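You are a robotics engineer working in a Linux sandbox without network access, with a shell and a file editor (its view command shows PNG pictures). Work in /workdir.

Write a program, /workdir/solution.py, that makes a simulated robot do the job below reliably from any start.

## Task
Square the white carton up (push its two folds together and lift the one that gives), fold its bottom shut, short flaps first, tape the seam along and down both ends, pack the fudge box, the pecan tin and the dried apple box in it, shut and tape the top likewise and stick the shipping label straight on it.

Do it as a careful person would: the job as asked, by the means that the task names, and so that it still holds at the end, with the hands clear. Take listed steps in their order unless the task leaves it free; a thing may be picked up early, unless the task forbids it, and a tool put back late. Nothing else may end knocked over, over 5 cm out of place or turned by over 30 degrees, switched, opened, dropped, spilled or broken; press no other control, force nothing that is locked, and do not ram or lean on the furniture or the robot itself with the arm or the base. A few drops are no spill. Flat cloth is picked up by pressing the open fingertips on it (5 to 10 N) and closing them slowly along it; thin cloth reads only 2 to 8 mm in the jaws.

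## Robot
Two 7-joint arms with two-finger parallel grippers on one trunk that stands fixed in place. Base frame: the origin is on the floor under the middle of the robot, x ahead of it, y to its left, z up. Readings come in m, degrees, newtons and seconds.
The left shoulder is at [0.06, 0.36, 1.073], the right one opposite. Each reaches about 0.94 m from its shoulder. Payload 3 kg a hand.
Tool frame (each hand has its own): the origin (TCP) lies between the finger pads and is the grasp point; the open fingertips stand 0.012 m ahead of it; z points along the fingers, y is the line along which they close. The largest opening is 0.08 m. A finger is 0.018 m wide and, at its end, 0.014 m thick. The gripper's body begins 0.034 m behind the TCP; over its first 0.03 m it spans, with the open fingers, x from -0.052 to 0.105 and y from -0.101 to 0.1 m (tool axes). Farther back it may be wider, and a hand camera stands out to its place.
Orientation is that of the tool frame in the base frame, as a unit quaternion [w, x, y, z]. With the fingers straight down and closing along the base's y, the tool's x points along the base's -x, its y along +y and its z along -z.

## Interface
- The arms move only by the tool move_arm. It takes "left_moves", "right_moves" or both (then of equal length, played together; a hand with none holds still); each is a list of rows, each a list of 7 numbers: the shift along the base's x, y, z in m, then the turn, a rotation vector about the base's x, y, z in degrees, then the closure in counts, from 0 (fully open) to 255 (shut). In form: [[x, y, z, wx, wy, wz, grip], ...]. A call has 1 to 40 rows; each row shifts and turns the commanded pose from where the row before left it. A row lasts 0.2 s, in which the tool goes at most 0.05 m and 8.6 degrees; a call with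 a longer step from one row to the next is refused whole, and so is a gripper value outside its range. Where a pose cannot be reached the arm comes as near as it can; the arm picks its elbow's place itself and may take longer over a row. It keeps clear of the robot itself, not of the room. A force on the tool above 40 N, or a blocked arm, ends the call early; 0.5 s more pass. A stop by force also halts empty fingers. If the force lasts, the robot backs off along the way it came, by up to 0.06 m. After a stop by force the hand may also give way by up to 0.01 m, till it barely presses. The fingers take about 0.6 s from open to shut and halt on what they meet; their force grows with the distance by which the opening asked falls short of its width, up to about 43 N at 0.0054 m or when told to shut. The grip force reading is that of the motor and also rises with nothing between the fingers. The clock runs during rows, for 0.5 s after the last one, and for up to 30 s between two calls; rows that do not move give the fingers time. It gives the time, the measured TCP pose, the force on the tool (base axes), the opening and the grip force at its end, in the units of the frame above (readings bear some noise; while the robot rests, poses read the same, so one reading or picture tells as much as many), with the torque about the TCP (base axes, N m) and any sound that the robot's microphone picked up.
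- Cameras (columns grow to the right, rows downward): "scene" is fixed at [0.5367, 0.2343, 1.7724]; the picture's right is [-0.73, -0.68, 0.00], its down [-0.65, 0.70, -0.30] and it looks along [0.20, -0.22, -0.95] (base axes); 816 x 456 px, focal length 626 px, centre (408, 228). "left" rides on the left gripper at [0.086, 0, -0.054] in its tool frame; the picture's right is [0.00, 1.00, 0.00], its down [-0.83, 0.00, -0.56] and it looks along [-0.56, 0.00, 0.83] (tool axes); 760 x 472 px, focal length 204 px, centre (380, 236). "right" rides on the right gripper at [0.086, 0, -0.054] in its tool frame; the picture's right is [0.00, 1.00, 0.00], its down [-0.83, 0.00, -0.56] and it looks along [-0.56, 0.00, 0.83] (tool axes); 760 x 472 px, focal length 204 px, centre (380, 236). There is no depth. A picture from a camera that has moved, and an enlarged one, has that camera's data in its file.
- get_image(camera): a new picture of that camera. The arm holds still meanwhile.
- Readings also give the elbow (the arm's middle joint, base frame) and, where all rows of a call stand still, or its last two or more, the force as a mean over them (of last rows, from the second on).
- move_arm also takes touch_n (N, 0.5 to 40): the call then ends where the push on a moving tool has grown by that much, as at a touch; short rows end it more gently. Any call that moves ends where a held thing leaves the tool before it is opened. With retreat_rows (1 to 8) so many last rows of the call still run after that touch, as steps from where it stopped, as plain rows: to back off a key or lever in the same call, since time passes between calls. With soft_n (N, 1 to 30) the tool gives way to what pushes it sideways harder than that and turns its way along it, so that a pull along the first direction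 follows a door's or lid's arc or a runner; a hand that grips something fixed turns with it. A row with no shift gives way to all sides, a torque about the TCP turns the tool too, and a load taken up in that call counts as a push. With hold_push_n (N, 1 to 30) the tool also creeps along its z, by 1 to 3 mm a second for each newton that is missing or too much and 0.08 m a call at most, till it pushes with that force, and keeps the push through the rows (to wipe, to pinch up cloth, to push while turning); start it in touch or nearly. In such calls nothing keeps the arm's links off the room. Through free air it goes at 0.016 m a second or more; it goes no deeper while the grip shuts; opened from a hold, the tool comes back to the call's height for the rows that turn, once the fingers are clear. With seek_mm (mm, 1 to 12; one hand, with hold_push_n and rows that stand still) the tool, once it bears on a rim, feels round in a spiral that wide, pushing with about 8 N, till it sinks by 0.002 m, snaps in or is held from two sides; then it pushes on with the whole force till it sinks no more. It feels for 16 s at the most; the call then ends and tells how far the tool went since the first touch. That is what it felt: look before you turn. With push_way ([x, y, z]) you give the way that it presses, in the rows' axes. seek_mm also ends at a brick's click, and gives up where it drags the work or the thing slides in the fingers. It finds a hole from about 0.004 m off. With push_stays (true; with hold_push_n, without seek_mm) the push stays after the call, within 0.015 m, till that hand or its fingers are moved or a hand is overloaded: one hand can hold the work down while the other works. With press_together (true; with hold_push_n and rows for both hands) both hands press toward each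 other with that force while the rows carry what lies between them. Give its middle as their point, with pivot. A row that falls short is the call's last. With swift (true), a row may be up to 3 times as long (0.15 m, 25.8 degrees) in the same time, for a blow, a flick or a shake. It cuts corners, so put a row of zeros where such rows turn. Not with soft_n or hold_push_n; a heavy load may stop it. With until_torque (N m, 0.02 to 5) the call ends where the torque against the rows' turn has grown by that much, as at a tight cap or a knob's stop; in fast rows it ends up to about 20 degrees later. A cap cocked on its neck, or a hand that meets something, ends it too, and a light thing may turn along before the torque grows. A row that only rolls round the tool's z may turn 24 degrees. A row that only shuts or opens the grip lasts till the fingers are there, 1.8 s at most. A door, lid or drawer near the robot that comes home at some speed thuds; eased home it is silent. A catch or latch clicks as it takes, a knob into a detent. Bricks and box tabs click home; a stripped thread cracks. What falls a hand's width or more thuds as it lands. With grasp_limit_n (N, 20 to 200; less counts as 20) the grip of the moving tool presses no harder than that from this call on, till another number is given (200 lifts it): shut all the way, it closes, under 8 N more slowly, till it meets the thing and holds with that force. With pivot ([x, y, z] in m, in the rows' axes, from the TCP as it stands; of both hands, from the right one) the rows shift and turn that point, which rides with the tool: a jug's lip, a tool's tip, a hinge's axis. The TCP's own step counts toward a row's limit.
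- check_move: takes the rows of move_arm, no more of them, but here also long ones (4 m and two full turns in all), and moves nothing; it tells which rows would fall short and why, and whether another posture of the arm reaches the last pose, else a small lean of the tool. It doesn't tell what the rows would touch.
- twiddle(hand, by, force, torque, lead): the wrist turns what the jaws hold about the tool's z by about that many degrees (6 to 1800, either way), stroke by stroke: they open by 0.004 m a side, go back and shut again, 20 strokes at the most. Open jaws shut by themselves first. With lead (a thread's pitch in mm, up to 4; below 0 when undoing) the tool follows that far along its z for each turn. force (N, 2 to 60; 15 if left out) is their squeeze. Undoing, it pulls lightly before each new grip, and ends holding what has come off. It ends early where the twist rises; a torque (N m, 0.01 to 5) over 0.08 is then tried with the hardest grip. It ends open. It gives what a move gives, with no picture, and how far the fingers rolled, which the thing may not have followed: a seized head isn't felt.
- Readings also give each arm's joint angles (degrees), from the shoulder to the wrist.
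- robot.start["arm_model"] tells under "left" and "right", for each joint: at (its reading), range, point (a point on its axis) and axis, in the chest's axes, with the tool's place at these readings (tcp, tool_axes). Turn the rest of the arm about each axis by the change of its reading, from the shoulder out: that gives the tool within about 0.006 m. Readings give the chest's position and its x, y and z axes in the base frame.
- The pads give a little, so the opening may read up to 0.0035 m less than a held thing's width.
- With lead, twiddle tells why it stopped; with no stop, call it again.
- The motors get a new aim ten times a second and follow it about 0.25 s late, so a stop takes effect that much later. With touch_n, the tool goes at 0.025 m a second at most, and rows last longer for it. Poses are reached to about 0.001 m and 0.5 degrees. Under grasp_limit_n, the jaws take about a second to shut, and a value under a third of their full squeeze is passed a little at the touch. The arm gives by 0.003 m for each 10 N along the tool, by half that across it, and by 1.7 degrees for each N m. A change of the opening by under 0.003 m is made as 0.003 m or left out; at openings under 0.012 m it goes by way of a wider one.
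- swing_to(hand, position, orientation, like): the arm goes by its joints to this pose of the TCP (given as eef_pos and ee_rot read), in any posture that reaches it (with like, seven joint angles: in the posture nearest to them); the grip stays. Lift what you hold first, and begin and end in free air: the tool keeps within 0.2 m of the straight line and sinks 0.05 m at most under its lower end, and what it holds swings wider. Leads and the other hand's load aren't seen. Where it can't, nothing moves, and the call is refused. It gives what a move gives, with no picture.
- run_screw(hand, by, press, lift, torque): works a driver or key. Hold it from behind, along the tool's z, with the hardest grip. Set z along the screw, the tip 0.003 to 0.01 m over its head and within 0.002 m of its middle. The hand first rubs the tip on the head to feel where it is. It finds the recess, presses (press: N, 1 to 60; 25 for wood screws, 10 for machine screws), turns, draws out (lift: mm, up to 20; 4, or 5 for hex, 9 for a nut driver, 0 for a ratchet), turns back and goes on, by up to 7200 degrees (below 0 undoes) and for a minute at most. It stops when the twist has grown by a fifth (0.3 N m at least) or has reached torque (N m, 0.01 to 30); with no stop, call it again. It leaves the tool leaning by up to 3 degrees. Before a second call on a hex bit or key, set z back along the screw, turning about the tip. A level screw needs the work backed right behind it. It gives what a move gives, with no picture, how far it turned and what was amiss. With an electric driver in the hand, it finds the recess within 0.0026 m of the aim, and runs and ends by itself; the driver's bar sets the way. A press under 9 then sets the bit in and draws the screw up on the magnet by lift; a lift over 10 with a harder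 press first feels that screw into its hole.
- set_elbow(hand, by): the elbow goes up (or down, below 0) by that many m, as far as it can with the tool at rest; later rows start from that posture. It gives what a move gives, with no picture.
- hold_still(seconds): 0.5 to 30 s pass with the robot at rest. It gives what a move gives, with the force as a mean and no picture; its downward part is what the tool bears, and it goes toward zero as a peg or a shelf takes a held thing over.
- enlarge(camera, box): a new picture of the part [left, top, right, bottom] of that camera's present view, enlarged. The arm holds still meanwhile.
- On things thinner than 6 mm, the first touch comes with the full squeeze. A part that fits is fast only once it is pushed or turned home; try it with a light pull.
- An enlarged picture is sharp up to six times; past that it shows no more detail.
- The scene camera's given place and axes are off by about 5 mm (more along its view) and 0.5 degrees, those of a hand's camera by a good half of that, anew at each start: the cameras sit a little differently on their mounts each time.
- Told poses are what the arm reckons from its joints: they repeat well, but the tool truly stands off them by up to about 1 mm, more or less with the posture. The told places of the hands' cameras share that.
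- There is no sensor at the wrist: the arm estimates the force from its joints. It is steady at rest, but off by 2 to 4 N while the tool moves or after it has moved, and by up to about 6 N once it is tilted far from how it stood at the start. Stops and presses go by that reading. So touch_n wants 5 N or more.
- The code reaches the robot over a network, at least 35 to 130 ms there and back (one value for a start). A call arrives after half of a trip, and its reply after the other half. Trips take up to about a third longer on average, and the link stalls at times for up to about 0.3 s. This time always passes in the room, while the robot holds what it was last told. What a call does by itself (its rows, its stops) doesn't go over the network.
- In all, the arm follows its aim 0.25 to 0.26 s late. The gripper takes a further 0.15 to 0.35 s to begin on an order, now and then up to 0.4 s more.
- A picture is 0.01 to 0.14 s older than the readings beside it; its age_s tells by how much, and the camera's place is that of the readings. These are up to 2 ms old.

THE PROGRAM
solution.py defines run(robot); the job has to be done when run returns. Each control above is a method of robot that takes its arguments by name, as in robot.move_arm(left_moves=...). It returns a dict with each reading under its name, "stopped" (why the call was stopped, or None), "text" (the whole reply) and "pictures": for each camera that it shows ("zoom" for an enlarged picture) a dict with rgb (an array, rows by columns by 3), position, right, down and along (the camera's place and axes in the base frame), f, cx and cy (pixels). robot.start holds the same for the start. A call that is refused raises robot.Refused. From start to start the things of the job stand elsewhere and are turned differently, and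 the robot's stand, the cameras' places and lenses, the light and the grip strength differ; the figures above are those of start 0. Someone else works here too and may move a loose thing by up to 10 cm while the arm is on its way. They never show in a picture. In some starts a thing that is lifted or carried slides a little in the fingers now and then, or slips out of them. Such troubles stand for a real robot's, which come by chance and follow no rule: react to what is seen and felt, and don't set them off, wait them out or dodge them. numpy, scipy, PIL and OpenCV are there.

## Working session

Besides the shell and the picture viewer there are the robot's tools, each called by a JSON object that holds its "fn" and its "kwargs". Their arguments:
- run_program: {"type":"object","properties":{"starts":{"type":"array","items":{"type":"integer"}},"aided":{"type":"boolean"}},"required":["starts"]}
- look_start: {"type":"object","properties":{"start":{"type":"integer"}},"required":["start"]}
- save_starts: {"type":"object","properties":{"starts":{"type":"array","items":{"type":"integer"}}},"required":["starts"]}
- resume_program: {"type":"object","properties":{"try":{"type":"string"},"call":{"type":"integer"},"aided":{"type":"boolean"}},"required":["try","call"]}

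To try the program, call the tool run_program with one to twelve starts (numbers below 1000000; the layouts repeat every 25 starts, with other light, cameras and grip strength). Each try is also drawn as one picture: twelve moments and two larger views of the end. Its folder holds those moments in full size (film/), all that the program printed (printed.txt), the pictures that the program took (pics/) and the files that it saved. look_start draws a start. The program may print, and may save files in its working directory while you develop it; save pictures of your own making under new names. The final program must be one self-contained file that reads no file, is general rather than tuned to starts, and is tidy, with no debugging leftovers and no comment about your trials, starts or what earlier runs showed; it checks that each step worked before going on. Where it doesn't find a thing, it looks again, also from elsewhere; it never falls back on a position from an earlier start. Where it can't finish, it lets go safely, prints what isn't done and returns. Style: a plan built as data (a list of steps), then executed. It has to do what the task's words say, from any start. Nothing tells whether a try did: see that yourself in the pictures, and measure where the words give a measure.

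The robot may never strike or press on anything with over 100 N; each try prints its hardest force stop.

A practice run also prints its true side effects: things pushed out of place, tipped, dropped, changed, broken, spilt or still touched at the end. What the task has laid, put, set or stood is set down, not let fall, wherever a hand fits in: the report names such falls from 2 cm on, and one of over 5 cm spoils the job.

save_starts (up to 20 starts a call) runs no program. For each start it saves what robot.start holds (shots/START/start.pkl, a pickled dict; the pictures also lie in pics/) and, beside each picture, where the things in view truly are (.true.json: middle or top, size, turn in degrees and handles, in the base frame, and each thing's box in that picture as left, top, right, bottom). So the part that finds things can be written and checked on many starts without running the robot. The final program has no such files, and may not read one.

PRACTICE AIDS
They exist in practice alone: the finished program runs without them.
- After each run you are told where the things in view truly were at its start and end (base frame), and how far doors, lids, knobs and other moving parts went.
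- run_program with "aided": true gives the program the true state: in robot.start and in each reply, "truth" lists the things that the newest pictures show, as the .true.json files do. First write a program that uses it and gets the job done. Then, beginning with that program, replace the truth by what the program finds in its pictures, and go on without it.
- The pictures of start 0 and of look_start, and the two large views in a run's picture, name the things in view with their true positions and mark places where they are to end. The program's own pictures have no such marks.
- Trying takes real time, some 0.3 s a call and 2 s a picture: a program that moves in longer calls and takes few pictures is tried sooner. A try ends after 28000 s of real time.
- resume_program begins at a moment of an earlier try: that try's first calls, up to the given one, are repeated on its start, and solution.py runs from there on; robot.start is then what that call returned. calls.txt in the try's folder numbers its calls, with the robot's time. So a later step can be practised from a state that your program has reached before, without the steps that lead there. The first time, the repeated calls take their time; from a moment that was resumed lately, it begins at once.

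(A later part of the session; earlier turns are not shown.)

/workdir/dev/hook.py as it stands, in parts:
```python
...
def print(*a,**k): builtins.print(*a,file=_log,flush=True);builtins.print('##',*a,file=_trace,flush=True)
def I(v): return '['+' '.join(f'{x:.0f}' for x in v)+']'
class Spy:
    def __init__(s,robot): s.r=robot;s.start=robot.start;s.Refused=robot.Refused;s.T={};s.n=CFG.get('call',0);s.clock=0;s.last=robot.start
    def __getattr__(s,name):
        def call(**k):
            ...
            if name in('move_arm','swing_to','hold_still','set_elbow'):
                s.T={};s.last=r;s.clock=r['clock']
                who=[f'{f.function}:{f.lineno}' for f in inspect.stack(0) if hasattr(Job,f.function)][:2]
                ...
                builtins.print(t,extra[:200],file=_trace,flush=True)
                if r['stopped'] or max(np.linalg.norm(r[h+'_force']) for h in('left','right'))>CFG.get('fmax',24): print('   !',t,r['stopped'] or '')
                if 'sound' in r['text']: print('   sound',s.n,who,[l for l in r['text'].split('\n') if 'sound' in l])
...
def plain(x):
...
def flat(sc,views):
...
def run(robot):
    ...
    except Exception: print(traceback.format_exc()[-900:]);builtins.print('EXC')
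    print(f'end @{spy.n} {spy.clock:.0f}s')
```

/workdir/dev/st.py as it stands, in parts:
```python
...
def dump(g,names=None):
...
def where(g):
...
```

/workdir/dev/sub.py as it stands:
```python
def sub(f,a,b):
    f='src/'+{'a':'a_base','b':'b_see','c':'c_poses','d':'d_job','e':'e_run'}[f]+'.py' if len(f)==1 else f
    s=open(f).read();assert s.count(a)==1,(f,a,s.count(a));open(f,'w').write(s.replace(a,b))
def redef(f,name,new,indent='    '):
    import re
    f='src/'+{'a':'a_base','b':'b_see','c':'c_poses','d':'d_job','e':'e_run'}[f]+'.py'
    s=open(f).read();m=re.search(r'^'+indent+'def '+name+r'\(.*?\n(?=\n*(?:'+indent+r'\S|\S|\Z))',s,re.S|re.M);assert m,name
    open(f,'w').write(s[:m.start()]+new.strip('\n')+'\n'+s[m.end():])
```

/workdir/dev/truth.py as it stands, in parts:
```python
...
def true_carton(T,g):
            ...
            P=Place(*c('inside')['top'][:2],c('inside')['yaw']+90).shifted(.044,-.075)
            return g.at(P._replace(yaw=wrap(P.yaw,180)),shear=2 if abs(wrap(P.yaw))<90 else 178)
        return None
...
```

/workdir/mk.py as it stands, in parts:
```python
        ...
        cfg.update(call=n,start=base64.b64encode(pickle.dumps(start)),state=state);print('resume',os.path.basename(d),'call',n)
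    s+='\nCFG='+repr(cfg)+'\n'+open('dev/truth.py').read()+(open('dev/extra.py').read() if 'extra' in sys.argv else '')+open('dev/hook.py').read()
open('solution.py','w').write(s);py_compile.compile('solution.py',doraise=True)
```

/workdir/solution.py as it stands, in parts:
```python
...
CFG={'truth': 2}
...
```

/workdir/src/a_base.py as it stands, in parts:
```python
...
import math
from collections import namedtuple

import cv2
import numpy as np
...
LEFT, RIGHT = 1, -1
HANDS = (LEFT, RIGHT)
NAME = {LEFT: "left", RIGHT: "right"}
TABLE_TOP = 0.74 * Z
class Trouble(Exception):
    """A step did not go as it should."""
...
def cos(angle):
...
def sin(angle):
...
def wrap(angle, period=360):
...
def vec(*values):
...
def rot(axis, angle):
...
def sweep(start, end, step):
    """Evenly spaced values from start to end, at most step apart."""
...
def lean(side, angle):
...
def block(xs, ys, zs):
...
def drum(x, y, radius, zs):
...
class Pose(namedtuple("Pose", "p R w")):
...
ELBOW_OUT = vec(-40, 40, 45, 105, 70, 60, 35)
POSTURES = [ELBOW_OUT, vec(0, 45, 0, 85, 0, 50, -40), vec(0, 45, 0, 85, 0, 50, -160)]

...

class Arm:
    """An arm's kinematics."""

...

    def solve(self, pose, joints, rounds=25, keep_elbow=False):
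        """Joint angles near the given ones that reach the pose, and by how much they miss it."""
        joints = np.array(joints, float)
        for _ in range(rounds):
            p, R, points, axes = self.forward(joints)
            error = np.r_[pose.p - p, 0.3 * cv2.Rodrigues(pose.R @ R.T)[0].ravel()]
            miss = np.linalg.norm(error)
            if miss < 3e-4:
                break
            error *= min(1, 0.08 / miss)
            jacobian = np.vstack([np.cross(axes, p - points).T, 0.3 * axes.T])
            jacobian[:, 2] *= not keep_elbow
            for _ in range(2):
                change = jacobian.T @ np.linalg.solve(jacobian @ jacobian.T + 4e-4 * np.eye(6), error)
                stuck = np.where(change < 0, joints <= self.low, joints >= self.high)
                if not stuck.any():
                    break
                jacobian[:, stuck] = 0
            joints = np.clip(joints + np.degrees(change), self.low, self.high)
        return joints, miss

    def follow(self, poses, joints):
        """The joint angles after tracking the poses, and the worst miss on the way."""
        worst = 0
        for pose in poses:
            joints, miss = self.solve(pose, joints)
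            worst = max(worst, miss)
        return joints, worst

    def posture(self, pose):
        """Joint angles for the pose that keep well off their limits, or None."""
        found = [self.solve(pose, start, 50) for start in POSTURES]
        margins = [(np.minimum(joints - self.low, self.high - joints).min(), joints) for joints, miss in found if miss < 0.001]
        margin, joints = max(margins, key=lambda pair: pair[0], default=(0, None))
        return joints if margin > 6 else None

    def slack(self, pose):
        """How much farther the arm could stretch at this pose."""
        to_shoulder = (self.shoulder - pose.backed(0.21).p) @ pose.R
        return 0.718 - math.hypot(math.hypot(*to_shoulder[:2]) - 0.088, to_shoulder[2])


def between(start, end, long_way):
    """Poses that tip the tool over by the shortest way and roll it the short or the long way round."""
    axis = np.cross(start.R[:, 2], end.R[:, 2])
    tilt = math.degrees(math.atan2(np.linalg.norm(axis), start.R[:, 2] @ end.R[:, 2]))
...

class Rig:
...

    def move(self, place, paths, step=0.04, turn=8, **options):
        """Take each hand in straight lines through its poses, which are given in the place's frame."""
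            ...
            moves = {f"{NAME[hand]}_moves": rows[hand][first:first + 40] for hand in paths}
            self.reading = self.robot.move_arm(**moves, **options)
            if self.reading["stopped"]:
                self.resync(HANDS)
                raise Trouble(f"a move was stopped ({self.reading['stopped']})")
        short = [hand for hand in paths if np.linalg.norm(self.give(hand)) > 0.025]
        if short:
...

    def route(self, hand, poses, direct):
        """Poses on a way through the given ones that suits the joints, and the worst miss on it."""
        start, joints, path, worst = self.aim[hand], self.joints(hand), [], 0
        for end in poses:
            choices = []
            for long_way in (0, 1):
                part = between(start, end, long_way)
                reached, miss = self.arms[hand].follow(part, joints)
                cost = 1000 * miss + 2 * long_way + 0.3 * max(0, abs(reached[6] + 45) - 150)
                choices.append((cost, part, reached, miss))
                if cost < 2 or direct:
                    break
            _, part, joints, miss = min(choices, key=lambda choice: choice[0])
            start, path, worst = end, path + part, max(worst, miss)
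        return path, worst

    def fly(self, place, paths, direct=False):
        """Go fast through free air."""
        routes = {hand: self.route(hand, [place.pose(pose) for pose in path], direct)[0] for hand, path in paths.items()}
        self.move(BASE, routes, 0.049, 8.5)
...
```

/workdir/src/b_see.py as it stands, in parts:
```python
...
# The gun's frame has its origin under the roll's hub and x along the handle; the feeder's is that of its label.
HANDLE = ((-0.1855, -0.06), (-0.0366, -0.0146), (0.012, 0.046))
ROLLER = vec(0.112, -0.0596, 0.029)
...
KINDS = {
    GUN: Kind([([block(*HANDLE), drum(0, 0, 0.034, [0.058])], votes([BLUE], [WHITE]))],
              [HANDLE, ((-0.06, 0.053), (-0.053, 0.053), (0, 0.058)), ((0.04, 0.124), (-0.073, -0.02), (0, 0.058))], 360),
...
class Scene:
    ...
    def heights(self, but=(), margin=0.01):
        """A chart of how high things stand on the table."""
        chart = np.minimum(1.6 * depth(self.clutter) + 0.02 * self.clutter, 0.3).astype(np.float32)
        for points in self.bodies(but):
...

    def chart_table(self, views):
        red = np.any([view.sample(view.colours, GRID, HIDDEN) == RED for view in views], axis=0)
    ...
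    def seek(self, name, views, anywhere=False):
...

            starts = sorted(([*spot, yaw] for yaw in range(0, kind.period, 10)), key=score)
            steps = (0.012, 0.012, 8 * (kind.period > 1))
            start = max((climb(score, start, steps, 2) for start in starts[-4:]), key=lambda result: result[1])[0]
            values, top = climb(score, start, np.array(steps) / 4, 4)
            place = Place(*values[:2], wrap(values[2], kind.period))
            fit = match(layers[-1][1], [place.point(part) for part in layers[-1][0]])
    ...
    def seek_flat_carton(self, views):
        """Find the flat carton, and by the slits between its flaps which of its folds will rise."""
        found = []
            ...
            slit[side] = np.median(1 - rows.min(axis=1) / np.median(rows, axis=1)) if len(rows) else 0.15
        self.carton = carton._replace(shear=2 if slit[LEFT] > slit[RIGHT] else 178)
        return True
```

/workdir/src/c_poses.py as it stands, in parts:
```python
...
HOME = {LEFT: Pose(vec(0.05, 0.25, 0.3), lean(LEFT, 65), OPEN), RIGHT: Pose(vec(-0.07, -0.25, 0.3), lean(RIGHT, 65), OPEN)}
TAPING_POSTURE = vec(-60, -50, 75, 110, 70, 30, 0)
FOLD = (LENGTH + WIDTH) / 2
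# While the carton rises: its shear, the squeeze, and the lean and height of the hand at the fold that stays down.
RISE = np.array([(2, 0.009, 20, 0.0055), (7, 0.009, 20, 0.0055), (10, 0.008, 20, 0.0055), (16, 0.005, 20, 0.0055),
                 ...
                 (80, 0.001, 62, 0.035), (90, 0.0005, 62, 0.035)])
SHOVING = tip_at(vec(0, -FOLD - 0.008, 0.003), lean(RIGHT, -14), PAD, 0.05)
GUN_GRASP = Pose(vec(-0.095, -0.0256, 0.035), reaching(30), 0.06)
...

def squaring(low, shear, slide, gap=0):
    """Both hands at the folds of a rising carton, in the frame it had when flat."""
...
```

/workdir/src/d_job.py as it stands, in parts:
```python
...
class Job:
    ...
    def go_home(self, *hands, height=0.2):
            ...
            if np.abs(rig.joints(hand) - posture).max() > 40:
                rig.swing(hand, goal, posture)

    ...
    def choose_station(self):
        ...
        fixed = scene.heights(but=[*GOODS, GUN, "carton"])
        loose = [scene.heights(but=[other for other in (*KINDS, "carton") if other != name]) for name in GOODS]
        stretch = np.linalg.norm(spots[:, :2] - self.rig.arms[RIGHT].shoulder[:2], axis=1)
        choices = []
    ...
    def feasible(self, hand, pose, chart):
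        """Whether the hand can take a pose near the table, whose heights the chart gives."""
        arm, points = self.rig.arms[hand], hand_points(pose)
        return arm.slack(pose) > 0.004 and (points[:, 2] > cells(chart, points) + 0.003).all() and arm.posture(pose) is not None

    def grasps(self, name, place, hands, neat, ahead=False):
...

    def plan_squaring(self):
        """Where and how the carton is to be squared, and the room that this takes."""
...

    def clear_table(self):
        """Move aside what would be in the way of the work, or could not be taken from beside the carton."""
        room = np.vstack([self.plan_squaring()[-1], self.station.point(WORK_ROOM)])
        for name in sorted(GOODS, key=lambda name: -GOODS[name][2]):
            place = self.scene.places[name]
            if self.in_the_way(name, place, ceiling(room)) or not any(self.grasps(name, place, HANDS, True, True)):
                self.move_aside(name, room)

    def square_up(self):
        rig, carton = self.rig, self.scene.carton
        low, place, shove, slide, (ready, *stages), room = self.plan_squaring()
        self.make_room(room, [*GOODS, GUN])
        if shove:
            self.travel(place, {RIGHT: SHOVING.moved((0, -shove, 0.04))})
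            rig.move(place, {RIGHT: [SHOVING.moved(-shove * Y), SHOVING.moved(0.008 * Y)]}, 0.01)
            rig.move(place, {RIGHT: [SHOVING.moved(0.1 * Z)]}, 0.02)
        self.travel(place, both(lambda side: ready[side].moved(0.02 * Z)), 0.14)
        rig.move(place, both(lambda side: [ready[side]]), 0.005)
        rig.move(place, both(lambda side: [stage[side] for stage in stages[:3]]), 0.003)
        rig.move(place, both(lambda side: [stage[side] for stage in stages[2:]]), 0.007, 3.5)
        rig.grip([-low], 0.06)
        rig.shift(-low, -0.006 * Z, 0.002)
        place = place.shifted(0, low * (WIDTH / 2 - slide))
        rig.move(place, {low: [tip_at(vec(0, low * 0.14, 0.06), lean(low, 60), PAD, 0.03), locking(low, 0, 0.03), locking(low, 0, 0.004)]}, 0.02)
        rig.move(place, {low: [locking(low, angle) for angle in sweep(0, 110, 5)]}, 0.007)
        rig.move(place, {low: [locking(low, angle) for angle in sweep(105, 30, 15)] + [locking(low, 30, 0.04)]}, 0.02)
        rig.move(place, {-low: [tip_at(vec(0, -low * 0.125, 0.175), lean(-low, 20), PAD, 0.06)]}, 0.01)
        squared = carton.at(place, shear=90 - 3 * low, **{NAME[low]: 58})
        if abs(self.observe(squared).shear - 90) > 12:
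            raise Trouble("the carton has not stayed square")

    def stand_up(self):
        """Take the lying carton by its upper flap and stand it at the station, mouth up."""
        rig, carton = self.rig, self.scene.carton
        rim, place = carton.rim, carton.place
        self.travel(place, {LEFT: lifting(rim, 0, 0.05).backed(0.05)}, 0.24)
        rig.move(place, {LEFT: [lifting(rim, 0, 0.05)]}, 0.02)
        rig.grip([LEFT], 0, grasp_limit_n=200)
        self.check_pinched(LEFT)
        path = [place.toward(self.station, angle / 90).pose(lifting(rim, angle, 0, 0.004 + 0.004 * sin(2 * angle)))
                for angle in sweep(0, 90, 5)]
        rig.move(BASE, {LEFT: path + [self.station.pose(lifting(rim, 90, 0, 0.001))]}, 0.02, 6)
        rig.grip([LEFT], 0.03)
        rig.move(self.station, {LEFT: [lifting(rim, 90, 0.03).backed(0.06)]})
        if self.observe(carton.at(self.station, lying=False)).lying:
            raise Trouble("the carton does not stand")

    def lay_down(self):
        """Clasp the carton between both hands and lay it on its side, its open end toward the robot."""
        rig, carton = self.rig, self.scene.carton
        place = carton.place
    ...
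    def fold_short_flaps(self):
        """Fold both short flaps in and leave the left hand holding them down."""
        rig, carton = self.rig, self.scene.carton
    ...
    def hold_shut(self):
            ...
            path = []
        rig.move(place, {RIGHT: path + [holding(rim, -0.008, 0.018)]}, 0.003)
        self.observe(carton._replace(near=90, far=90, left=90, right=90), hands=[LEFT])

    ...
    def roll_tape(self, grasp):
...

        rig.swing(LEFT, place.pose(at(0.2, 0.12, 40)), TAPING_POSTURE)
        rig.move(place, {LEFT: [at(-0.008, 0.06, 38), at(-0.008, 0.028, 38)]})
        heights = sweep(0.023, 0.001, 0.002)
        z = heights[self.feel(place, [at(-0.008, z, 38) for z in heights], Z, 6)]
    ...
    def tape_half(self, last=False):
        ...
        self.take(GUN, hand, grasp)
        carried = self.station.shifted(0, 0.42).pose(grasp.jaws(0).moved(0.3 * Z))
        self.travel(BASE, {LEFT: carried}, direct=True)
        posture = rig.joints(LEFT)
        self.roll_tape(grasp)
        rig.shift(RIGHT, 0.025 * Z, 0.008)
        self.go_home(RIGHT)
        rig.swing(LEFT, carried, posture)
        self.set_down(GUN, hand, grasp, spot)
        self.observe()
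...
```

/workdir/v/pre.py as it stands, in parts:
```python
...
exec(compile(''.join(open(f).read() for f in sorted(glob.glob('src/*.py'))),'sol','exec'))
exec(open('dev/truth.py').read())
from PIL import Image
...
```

View /workdir/v/a.png

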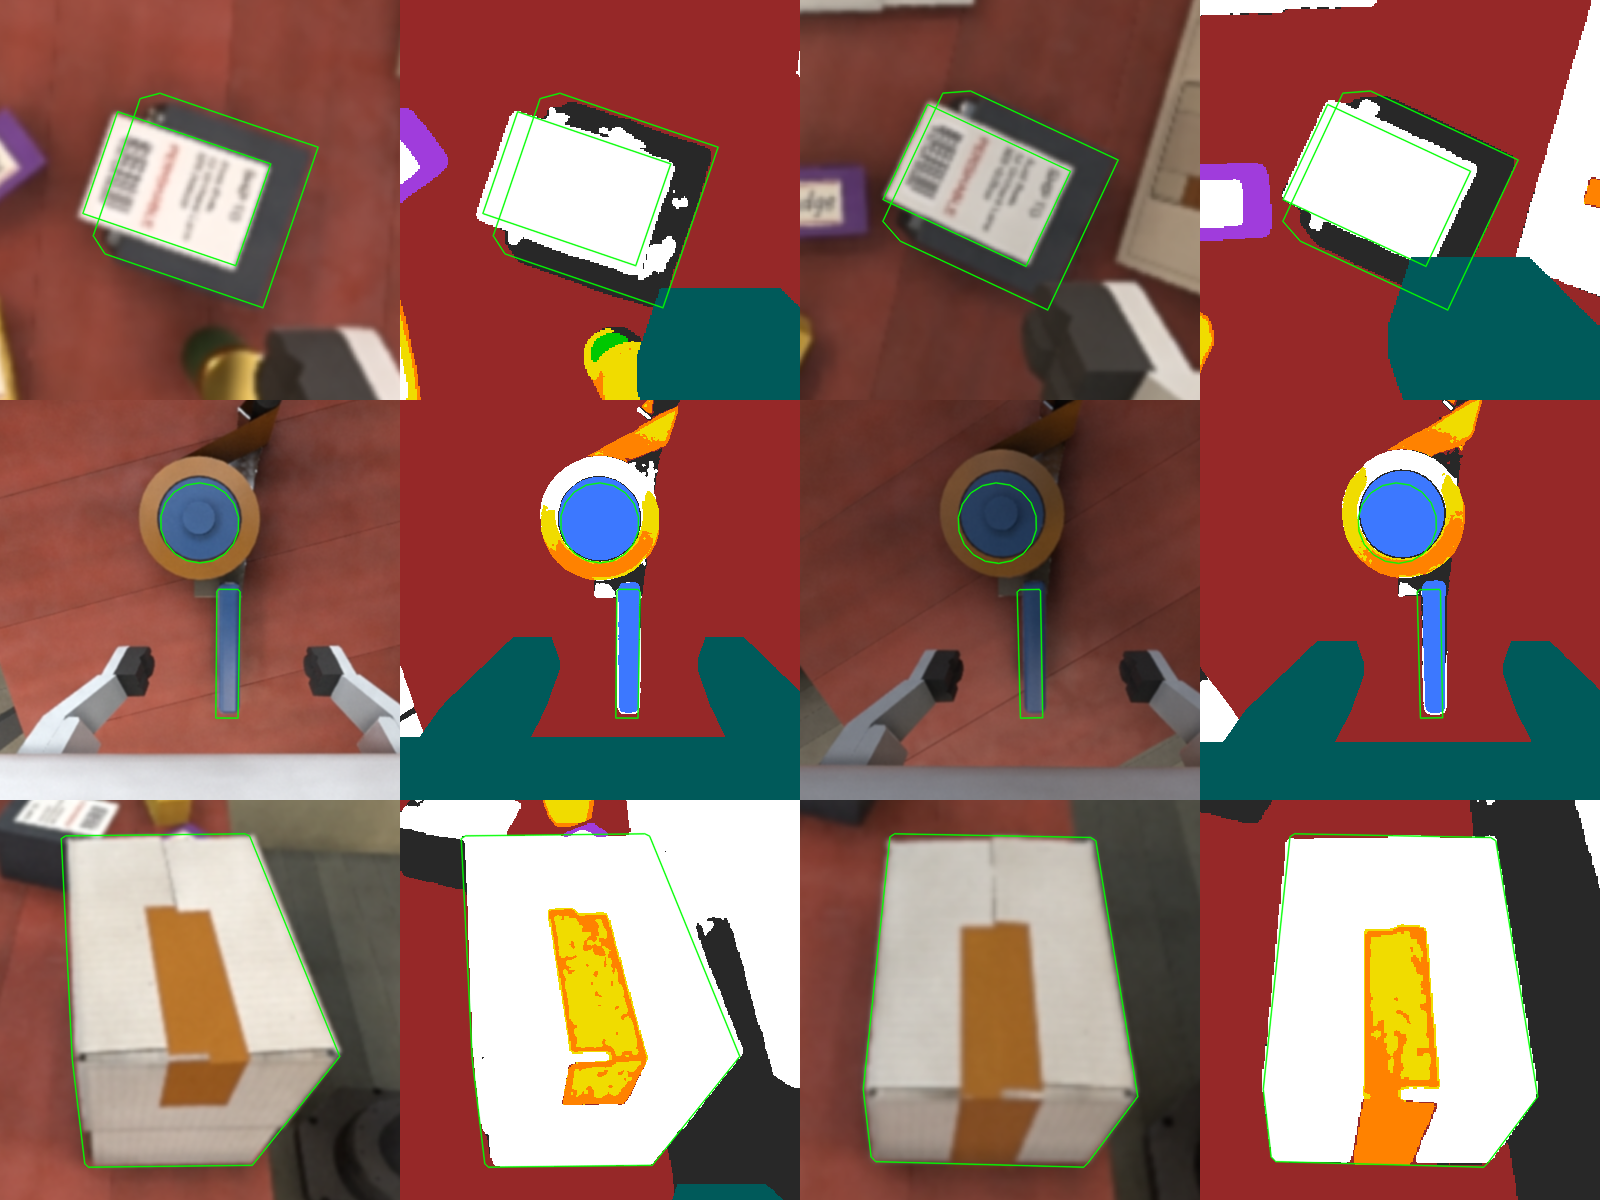

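```bash
cd /workdir && git init -q . 2>/dev/null; cp -r src dev/src_053; python3 - <<'E'
exec(open('dev/sub.py').read())
sub('a','''POSTURES = [ELBOW_OUT, vec(0, 45, 0, 85, 0, 50, -40), vec(0, 45, 0, 85, 0, 50, -160)]''','''POSTURES = [ELBOW_OUT, vec(0, 45, 0, 85, 0, 50, -40), vec(0, 45, 0, 85, 0, 50, -160)]''')
redef('a','solve','''
    def solve(self, pose, joints, rounds=25, keep_elbow=False):
        """Joint angles near the given ones that reach the pose, and by how much they miss it."""
        joints = np.array(joints, float)
        for _ in range(rounds):
            p, R, points, axes = self.forward(joints)
            error = np.r_[pose.p - p, 0.3 * cv2.Rodrigues(pose.R @ R.T)[0].ravel()]
            miss = np.linalg.norm(error)
            if miss < 3e-4:
                break
            error *= min(1, 0.08 / miss)
            rates = jacobian(p, points, axes)
            rates[:, 2] *= not keep_elbow
            for _ in range(2):
                change = rates.T @ np.linalg.solve(rates @ rates.T + 4e-4 * np.eye(6), error)
                stuck = np.where(change < 0, joints <= self.low, joints >= self.high)
                if not stuck.any():
                    break
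                rates[:, stuck] = 0
            joints = np.clip(joints + np.degrees(change), self.low, self.high)
        return joints, miss

    def margin(self, joints):
        return np.minimum(joints - self.low, self.high - joints).min()
''')
sub('a','''class Arm:
''','''def jacobian(tool, points, axes):
    return np.vstack([np.cross(axes, tool - points).T, 0.3 * axes.T])


class Arm:
''')
redef('a','follow','''
    def follow(self, poses, joints):
        """The joint angles after tracking the poses, and the strain of that: over 1 it is awkward."""
        strain = 0
        for pose in poses:
            reached, miss = self.solve(pose, joints)
            leap, margin = np.abs(reached - joints).max(), self.margin(reached)
            strain = max(strain, 2000 * max(0, miss - 0.0005) + 0.1 * max(0, leap - 25) + 0.15 * max(0, 15 - margin))
            joints = reached
        return joints, strain

    def swivel(self, pose, joints, way):
        """The postures for the pose that follow one another as the elbow swings one way."""
        postures, heading = [], way * np.eye(7)[2]
        for _ in range(12):
            p, _, points, axes = self.forward(joints)
            idle = np.linalg.svd(jacobian(p, points, axes))[2][-1]
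            heading = idle * np.sign(idle @ heading)
            joints, miss = self.solve(pose, np.clip(joints + 15 * heading, self.low, self.high))
            if miss > 0.001:
                break
            postures.append(joints)
        return postures
''')
redef('a','posture','''
    def reaches(self, pose):
        """Whether some posture takes the pose well within the joints' ranges."""
        found = (self.solve(pose, start, 50) for start in POSTURES)
        return self.slack(pose) > 0.004 and any(miss < 0.001 and self.margin(joints) > 6 for joints, miss in found)
''')
sub('a','def between(start, end, long_way):','def between(start, end, long_way=False):')
redef('a','route','''
    def route(self, hand, poses, direct):
        """Poses on a way through the given ones that suits the joints."""
        start, joints, path = self.aim[hand], self.joints(hand), []
        for end in poses:
            choices = []
            for long_way in (0, 1):
                part = between(start, end, long_way)
                reached, strain = self.arms[hand].follow(part, joints)
                cost = strain + 3 * long_way + 0.3 * max(0, abs(reached[6] + 45) - 150)
                choices.append((cost, part, reached))
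                if cost < 3 or direct:
                    break
            _, part, joints = min(choices, key=lambda choice: choice[0])
            start, path = end, path + part
        return path
''')
sub('a',"direct)[0] for hand","direct) for hand")
redef('a','swing','''
    def swing(self, hand, like):
        """Change to the posture nearest to the given joint angles, if there is a way to it."""
        pose = self.aim[hand]
        orientation = np.roll(Rotation.from_matrix(pose.R).as_quat(), 1)
        with suppress(self.robot.Refused):
            self.note(self.robot.swing_to(hand=NAME[hand], position=(pose.p + TABLE_TOP).tolist(),
                                          orientation=orientation.tolist(), like=like.tolist()))

    def limber(self, hand, place, poses):
        """Swing the elbow to where it suits the coming poses best."""
        arm, joints = self.arms[hand], self.joints(hand)
        poses = [self.aim[hand], *map(place.pose, poses)]
        path = [pose for start, end in zip(poses, poses[1:]) for pose in between(start, end)]
        least, best = arm.follow(path, joints)[1] - 1, []
        for way in (1, -1) if least > 0 else ():
            postures = arm.swivel(poses[0], joints, way)
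            for count in range(2, len(postures) + 1, 2):
                if (cost := arm.follow(path, postures[count - 1])[1] + 0.05 * count) < least:
                    least, best = cost, postures[:count]
        for posture in best[::-6][::-1]:
            self.swing(hand, posture)
''')
sub('a','''            self.reading = self.robot.move_arm(**moves, **options)
            if self.reading["stopped"]:
                self.resync(HANDS)
                raise Trouble(f"a move was stopped ({self.reading['stopped']})")
''','''            self.note(self.robot.move_arm(**moves, **options))
''')
sub('a','''    def move(self, place''','''    def note(self, reading):
        self.reading = reading
        if reading["stopped"]:
            self.resync(HANDS)
            raise Trouble(f"a move was stopped ({reading['stopped']})")

    def move(self, place''')
sub('a','from collections import namedtuple\n','from collections import namedtuple\nfrom contextlib import suppress\n')
# seeing
sub('b','''GUN: Kind([([block(*HANDLE), drum(0, 0, 0.034, [0.058])]''','''GUN: Kind([([block(*HANDLE), drum(0.004, 0, 0.036, [0.058])]''')
sub('b','HANDLE = ((-0.1855, -0.06),','HANDLE = ((-0.183, -0.056),')
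sub('b','''            starts = sorted(([*spot, yaw] for yaw in range(0, kind.period, 10)), key=score)
            steps = (0.012, 0.012, 8 * (kind.period > 1))
            start = max((climb(score, start, steps, 2) for start in starts[-4:]), key=lambda result: result[1])[0]
            values, top = climb(score, start, np.array(steps) / 4, 4)
''','''            steps = vec(0.02, 0.02, 14 * (kind.period > 1))
            tries = [climb(score, (*spot, yaw), steps, 2) for yaw in range(0, kind.period, 30)]
            values, top = climb(score, max(tries, key=lambda result: result[1])[0], steps / 4, 5)
''')
sub('b','''        self.carton = carton._replace(shear=2 if slit[LEFT] > slit[RIGHT] else 178)
''','''        self.carton = carton._replace(yaw=carton.yaw - 180 * (slit[RIGHT] > slit[LEFT]))
''')
sub('b','and by the slits between its flaps which of its folds will rise','and by the slits between its flaps which way round it lies')
sub('dev/truth.py',"return g.at(P._replace(yaw=wrap(P.yaw,180)),shear=2 if abs(wrap(P.yaw))<90 else 178)","return g.at(P._replace(yaw=wrap(P.yaw+90)-90))")
# poses
s=open('src/c_poses.py').read()
s=s.replace('TAPING_POSTURE = vec(-60, -50, 75, 110, 70, 30, 0)\n','').replace('SHOVING = tip_at(vec(0, -FOLD - 0.008, 0.003), lean(RIGHT, -14), PAD, 0.05)','DRAGGING = tip_at(vec(0, 0.13, 0.002), lean(LEFT, 0), 0, 0.07)').replace('the hand at the fold that stays down','the left hand')
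open('src/c_poses.py','w').write(s)
redef('c','squaring','''
def squaring(shear, slide, gap=0):
    """Both hands at the folds of a rising carton, in the frame it had when flat."""
    squeeze, tilt, height = (np.interp(shear, RISE[:, 0], column) for column in RISE.T[1:])
    slid = slide * max(0, 1 - cos(shear) / cos(40))
    inset = (height * cos(shear) / sin(shear) if shear > 30 else 0) - BOARD * sin(shear)
    foot = FOLD - slid - inset - squeeze + gap
    head = FOLD - LENGTH - slid - WIDTH * cos(shear) - BOARD * sin(shear) + squeeze - gap
    return {LEFT: tip_at(vec(0, foot, height), lean(LEFT, tilt), PAD, 0.03),
            RIGHT: tip_at(vec(0, head, 0.0035 + 0.146 * sin(shear)), lean(RIGHT, 20), PAD, 0.03)}
''','')
redef('c','locking','''
def locking(angle, gap=0):
    """The shut left fingers as they fold in the near short flap of the squared, lying carton."""
    along, normal = vec(-cos(angle), -sin(angle), 0), vec(-sin(angle), cos(angle), 0)
    R = rot(Z, max(15, (angle - 30) * 0.62)) @ lean(LEFT, 72)
    corners = block((-PAD, PAD), (-FINGER, FINGER), [0]) @ R.T
    point = vec(-0.0455, LENGTH / 2, 0.095) + 0.06 * along + normal * (BOARD + gap - (corners @ normal).min())
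    return tip_at(point, R, 0, 0)
''','')
# job
sub('d','rig.swing(hand, goal, posture)','rig.swing(hand, posture)')
sub('d','''        arm, points = self.rig.arms[hand], hand_points(pose)
        return arm.slack(pose) > 0.004 and (points[:, 2] > cells(chart, points) + 0.003).all() and arm.posture(pose) is not None
''','''        points = hand_points(pose)
        return (points[:, 2] > cells(chart, points) + 0.003).all() and self.rig.arms[hand].reaches(pose)
''')
redef('d','plan_squaring','''
    def squaring_place(self):
        """The best place to square the carton at, and the room that it takes there and on the way there."""
        scene, start = self.scene, self.scene.carton.place
        stages = [squaring(2, 0, 0.022), squaring(40, 0.14), squaring(90, 0.14)]
        sheet = lattice(((-0.127, 0.127), (-FOLD, FOLD), (0, 0)), 0.015)
        needs = [sheet] + [hand_points(pose) for stage in stages for pose in stage.values()]
        if start.yaw < -90:
            needs += [sheet @ rot(Z, turn) for turn in range(15, 180, 15)]
        needs = np.vstack(needs)
        needs = needs[needs[:, 2] < 0.08]
        charts = [(40, scene.heights(but=[*GOODS, GUN, "carton"]))] + [(2, scene.heights_of(name)) for name in (*GOODS, GUN)]
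        offside = depth(depth(scene.table) < 0.03)

        def room(place):
            way = [start.toward(place._replace(yaw=start.yaw), part).point(sheet) for part in (0.5, 1)]
            return np.vstack([place.point(needs), *way])

        def cost(place):
            points = room(place)
            slack = min(self.rig.arms[RIGHT].slack(place.pose(stage[RIGHT])) for stage in stages)
            hits = [weight * min(1, (cells(chart, points) > points[:, 2]).sum() / weight) for weight, chart in charts]
            return (sum(hits) + 300 * max(0, 0.015 - slack) + 15 * max(0, 0.68 - place.x) + (place != start) + 5 * place.distance(start)
                    + 300 * cells(offside, place.point(block([-0.05], (-0.18, FOLD), [0]))).max())

        shifts = [(x, y) for x in sweep(-0.1, 0.1, 0.02) for y in sweep(-0.1, 0.14, 0.02)]
        yaws = {wrap(start.yaw, 180), self.station.yaw}
        best = min([start] + [Place(start.x + x, start.y + y, yaw) for x, y in shifts for yaw in yaws],
                   key=lambda place: cost(place) + 100 * (place.yaw < -90))
        return best, room(best)

    def drag(self, goal):
        """Press on the flat carton and slide it to the goal."""
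        rig, carton = self.rig, self.scene.carton
        start = carton.place
        between_ = goal._replace(yaw=start.yaw)
        path = [start.pose(DRAGGING)] + [between_._replace(yaw=yaw).pose(DRAGGING) for yaw in sweep(start.yaw, goal.yaw, 4)]
        self.travel(start, {LEFT: DRAGGING.moved(0.025 * Z)}, 0.14)
        rig.move(start, {LEFT: [DRAGGING]}, 0.004)
        rig.move(BASE, {LEFT: path}, 0.01)
        rig.shift(LEFT, 0.03 * Z, 0.01)
        self.observe(carton.at(goal), carton.at(start.toward(goal, 0.7)))
''')
redef('d','clear_table','''
    def clear_table(self):
        """Move aside what would be in the way of the work, and the carton to where both its folds are free."""
        for _ in range(3):
            goal, room = self.squaring_place()
            wanted = np.vstack([room, self.station.point(WORK_ROOM)])
            for name in sorted(GOODS, key=lambda name: -GOODS[name][2]):
                place = self.scene.places[name]
                if self.in_the_way(name, place, ceiling(wanted)) or not any(self.grasps(name, place, HANDS, True, True)):
                    self.move_aside(name, wanted)
            self.make_room(room, [GUN])
            if goal == self.scene.carton.place:
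                return
            self.drag(goal)
''')
redef('d','square_up','''
    def square_up(self):
        """Push the folds together, lift the right one, and fold a short flap in to keep the carton square."""
        rig, carton = self.rig, self.scene.carton
        shear = carton.shear if carton.shear > 10 else 2
        place = carton.place.shifted(0, WIDTH / 2 * (cos(shear) - 1))
        slide = float(np.clip(WIDTH / 2 - place.local(self.station.point((0, 0, 0)))[1], 0.08, 0.14))
        ready = squaring(shear, 0, 0.022)
        stages = [squaring(angle, slide) for angle in [shear, *RISE[RISE[:, 0] > shear + 3, 0]]]
        self.travel(place, both(lambda side: ready[side].moved(0.02 * Z)), 0.14)
        rig.move(place, both(lambda side: [ready[side]]), 0.005)
        rig.move(place, both(lambda side: [stage[side] for stage in stages[:3]]), 0.003)
        rig.move(place, both(lambda side: [stage[side] for stage in stages[2:]]), 0.007, 3.5)
        rig.grip([RIGHT], 0.07)
        rig.shift(RIGHT, -0.009 * Z, 0.002)
        place = place.shifted(0, WIDTH / 2 - slide)
        rig.move(place, {LEFT: [tip_at(vec(0, 0.14, 0.06), lean(LEFT, 60), PAD, 0.03), locking(0, 0.03), locking(0, 0.004)]}, 0.02)
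        rig.move(place, {LEFT: [locking(angle) for angle in sweep(0, 110, 5)]}, 0.007)
        rig.move(place, {LEFT: [locking(angle) for angle in sweep(105, 30, 15)] + [locking(30, 0.04)]}, 0.02)
        rig.move(place, {RIGHT: [tip_at(vec(0, -0.125, 0.175), lean(RIGHT, 20), PAD, 0.07)]}, 0.01)
        if self.observe(carton.at(place, shear=85, left=50)).shear < 72:
            raise Trouble("the carton has not stayed square")
''')
redef('d','stand_up','''
    def stand_up(self):
        """Take the lying carton by its upper flap and stand it at the station, mouth up."""
        rig, carton = self.rig, self.scene.carton
        rim, place = carton.rim, carton.place
        ready = place.pose(lifting(rim, 0, 0.05))
        path = [place.toward(self.station, angle / 90).pose(lifting(rim, angle, 0, 0.004 + 0.004 * sin(2 * angle)))
                for angle in sweep(0, 90, 5)]
        rig.limber(LEFT, BASE, [ready.backed(0.05).moved(0.08 * Z), ready.backed(0.05), *path])
        self.travel(BASE, {LEFT: ready.backed(0.05)}, 0.24, direct=True)
        rig.move(BASE, {LEFT: [ready]}, 0.02)
        rig.grip([LEFT], 0, grasp_limit_n=200)
        self.check_pinched(LEFT)
        rig.move(BASE, {LEFT: path}, 0.02, 6)
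        rig.grip([LEFT], 0.03)
        rig.move(BASE, {LEFT: [rig.aim[LEFT].backed(0.06)]})
        if self.observe(carton.at(self.station, lying=False)).lying:
            raise Trouble("the carton does not stand")
''')
sub('d','''        rig.swing(LEFT, place.pose(at(0.2, 0.12, 40)), TAPING_POSTURE)
        rig.move(place, {LEFT: [at(-0.008, 0.06, 38), at(-0.008, 0.028, 38)]})
''','''        rig.fly(place, {LEFT: [at(0.2, 0.12, 40)]}, direct=True)
        rig.limber(LEFT, place, [at(-0.008, 0.012, 38), at(0.106, 0.012, 50), at(0.125, -0.045, 65), at(0.13, -0.045, 28), at(0.17, -0.045, 28)])
        rig.move(place, {LEFT: [at(-0.008, 0.06, 38), at(-0.008, 0.028, 38)]})
''')
sub('d','''        carried = self.station.shifted(0, 0.42).pose(grasp.jaws(0).moved(0.3 * Z))
        self.travel(BASE, {LEFT: carried}, direct=True)
        posture = rig.joints(LEFT)
        self.roll_tape(grasp)
''','''        carried = self.station.shifted(0.08, 0.38, -60).pose(grasp.jaws(0).moved(0.28 * Z))
        self.travel(BASE, {LEFT: carried}, 0.2, direct=True)
        self.roll_tape(grasp)
''')
sub('d','''        rig.swing(LEFT, carried, posture)
''','''        rig.fly(BASE, {LEFT: [carried]}, direct=True)
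''')
sub('d','''        loose = [scene.heights(but=[other for other in (*KINDS, "carton") if other != name]) for name in GOODS]
''','''        loose = [scene.heights_of(name) for name in (*GOODS, GUN)]
''')
sub('b','''    def chart_table(self''','''    def heights_of(self, name):
        return self.heights(but=[other for other in (*KINDS, "carton", "clutter") if other != name])

    def chart_table(self''')
sub('b','''0.02 * self.clutter, 0.3).astype(np.float32)''','''0.02 * self.clutter, 0.3 * ("clutter" not in but)).astype(np.float32)''')
E
S='range(25)' python3 - < v/fake.py 2>&1 | cut -c1-230 > v/out.txt; grep -v 'jump' v/out.txt | head -90; grep -c jump v/out.txt
```

```text
0 station [0.675 0.125 0.   ] D 0.783
   1 clear_table ['fudge', 'tape '] 
   20 label  {'missr': (0.007, (([ 34.,  51., -27., 116.,  -0., -31., -64.]), 0.207))}
   time 692 calls 277 pics 54 9
1 station [0.68 0.12 0.  ] D 0.784
   17 tape_half  {'missl': (0.044, (([ 155.,  -38., -162.,   96.,   31.,   20.,  117.]), 0.108))}
   19 tape_half  {'missl': (0.044, (([ 155.,  -38., -162.,   96.,   31.,   20.,  117.]), 0.108))}
2 station [0.6   0.155 0.   ] D 0.746
   1 clear_table EXC Trouble("the dried apple box can't be reached")
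3 station [0.655 0.13  0.   ] D 0.771
   1 clear_table ['fudge', 'pecan', 'dried'] 
4 station [0.67 0.13 0.  ] D 0.782
   2 square_up  {'missl': (0.007, (([-57.,  97.,  71., 127.,   0., -31.,  81.]), 0.257))}
5 station [0.67  0.085 0.   ] D 0.755
   1 clear_table ['fudge', 'pecan', 'tape '] 
6 station [ 0.655  0.205 -5.   ] D 0.821
   1 clear_table ['pecan', 'dried', 'tape '] 
   13 pack  {'missr': (0.021, (([  53.,   59.,  -11.,   38.,    1.,   74., -128.]), -0.022))}
7 station [0.665 0.135 0.   ] D 0.782
   1 clear_table ['fudge', 'pecan', 'tape '] 
8 station [0.67 0.13 0.  ] D 0.782
   1 clear_table ['pecan'] 
   2 square_up  {'missl': (0.019, (([-62.,  97.,  70., 134.,  -2., -31.,  81.]), 0.293))}
   6 tape_half  {'missl': (0.081, (([ 51.,  44., -71., 100.,  77.,  44., 117.]), 0.157))}
   8 tape_half  {'missl': (0.081, (([ 51.,  44., -71., 100.,  77.,  44., 117.]), 0.157))}
   17 tape_half  {'missl': (0.081, (([ 51.,  44., -71., 100.,  77.,  44., 117.]), 0.157))}
   19 tape_half  {'missl': (0.081, (([ 51.,  44., -71., 100.,  77.,  44., 117.]), 0.157))}
9 station [0.67 0.13 0.  ] D 0.782
10 station [0.675 0.065 0.   ] D 0.748
   2 square_up  {'missl': (0.038, (([-53.,  97.,  70., 129.,  -3., -31.,  85.]), 0.273))}
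11 station [ 0.69  0.14 -5.  ] D 0.804
   1 clear_table ['fudge', 'pecan'] 
   6 tape_half EXC Trouble("the tape gun can't be reached")
12 station [ 0.68  0.12 -5.  ] D 0.784
   11 spread_flaps  {'missl': (0.045, (([-15.,  80., -24.,   8.,  87., 118.,  82.]), 0.063))}
13 station [ 0.675  0.125 -5.   ] D 0.783
   1 clear_table ['fudge', 'pecan', 'dried'] 
14 station [0.67 0.13 0.  ] D 0.782
   2 square_up  {'missl': (0.017, (([-60.,  97.,  70., 132.,  -1., -31.,  81.]), 0.284))}
15 station [ 0.665  0.135 -5.   ] D 0.782
   1 clear_table ['fudge', 'pecan', 'tape '] 
16 station [0.665 0.135 0.   ] D 0.782
   1 clear_table ['fudge', 'pecan', 'dried', 'tape '] {'missl': (0.111, (([ 46.,  64., -84., 101.,  96.,  59., 117.]), 0.15))}
   6 tape_half  {'missl': (0.08, (([ 37.,  48., -70.,  96.,  79.,  48., 117.]), 0.138))}
   8 tape_half  {'missl': (0.08, (([ 37.,  48., -70.,  96.,  79.,  48., 117.]), 0.138))}
   17 tape_half  {'missl': (0.08, (([ 37.,  48., -70.,  96.,  79.,  48., 117.]), 0.138))}
   19 tape_half ['tape '] {'missl': (0.08, (([ 37.,  48., -70.,  96.,  79.,  48., 117.]), 0.138))}
17 station [0.595 0.22  0.   ] D 0.789
   1 clear_table ['fudge', 'pecan'] 
18 station [0.67 0.13 5.  ] D 0.782
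   16 fold_long_flaps  {'missr': (0.01, (([ 23.,  60., -10.,  77.,  90.,  96., 117.]), 0.073))}
19 station [0.67 0.13 0.  ] D 0.782
   1 clear_table ['fudge', 'pecan', 'dried'] 
   6 tape_half  {'missl': (0.013, (([ 41.,  58., -85., 111.,  90.,  58., 117.]), 0.207))}
   8 tape_half  {'missl': (0.013, (([ 41.,  58., -85., 111.,  90.,  58., 117.]), 0.207))}
   17 tape_half  {'missl': (0.013, (([ 41.,  58., -85., 111.,  90.,  58., 117.]), 0.207))}
   19 tape_half  {'missl': (0.013, (([ 41.,  58., -85., 111.,  90.,  58., 117.]), 0.207))}
20 station [ 0.615  0.335 -5.   ] D 0.889
   1 clear_table ['fudge', 'tape '] 
   6 tape_half  {'missl': (0.204, (([-162.,  -52.,  104.,   77.,   69.,   97.,   41.]), 0.021))}
   14 pack  {'missr': (0.229, (([ 32.,  79., -33.,   8.,  90.,  88., 110.]), 0.272))}
   17 tape_half  {'missl': (0.204, (([-162.,  -52.,  104.,   77.,   69.,   97.,   41.]), 0.021))}
21 station [0.655 0.13  0.   ] D 0.771
   1 clear_table ['fudge', 'pecan'] {'missl': (0.003, (([ 41.,  64.,  11.,  26., -22.,  91., -86.]), -0.005))}
22 station [0.62  0.195 0.   ] D 0.788
   1 clear_table ['fudge', 'tape '] 
23 station [0.665 0.135 0.   ] D 0.782
   1 clear_table ['pecan', 'tape '] 
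24 station [0.66 0.14 0.  ] D 0.781
   1 clear_table ['fudge'] 
46
```

```bash
cd /workdir && python3 - <<'E'
exec(open('dev/sub.py').read())
sub('dev/hook.py',"s.T={};s.last=r;","ROWS.append((name,k,{q:v for q,v in s.last.items() if q[:4] in('left','righ')},{q:v for q,v in r.items() if q[:4] in('left','righ','cloc')}));s.T={};s.last=r;")
sub('dev/hook.py',"class Spy:","ROWS=[]\nclass Spy:")
sub('dev/hook.py',"    print(f'end @","    pickle.dump((plain(spy.start),ROWS),open('rows.pkl','wb'))\n    print(f'end @")
sub('dev/hook.py',"max(np.linalg.norm(r[h+'_force']) for h in('left','right'))>CFG.get('fmax',24): print('   !',t,","max(np.linalg.norm(r[h+'_force'])*(h+'_moves' in k) for h in('left','right'))>CFG.get('fmax',28): print('   !',t,")
sub('d','''        rig.move(place, {RIGHT: path + [holding(rim, -0.008, 0.018)]}, 0.003)
''','''        rig.move(place, {RIGHT: path + [holding(rim, -0.004, 0.018)]}, 0.003)
        rig.shift(RIGHT, float(np.clip(rig.give(RIGHT)[2] - 0.009, -0.005, 0.005)) * Z, 0.003)
''')
E
cat > brief.sh <<'E'
#!/bin/bash
# brief.sh [run]: troubles only
n=${1:-$(ls runs | tail -1 | cut -d_ -f1)}
for d in $(ls -d runs/${n}_* | sort -V); do echo "== $d $(tail -1 $d/log.txt)"; awk '/^[0-9]+ /{h=$0;next} /^(end|Not done)/{next} /^    (see|carton)/&&!/BAD|MISS/{next} {if(h)print h;h="";print}' $d/log.txt | cut -c1-${W:-210}; done; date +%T
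E
chmod +x brief.sh; python3 mk.py truth=2
```

```text
(no output)
```

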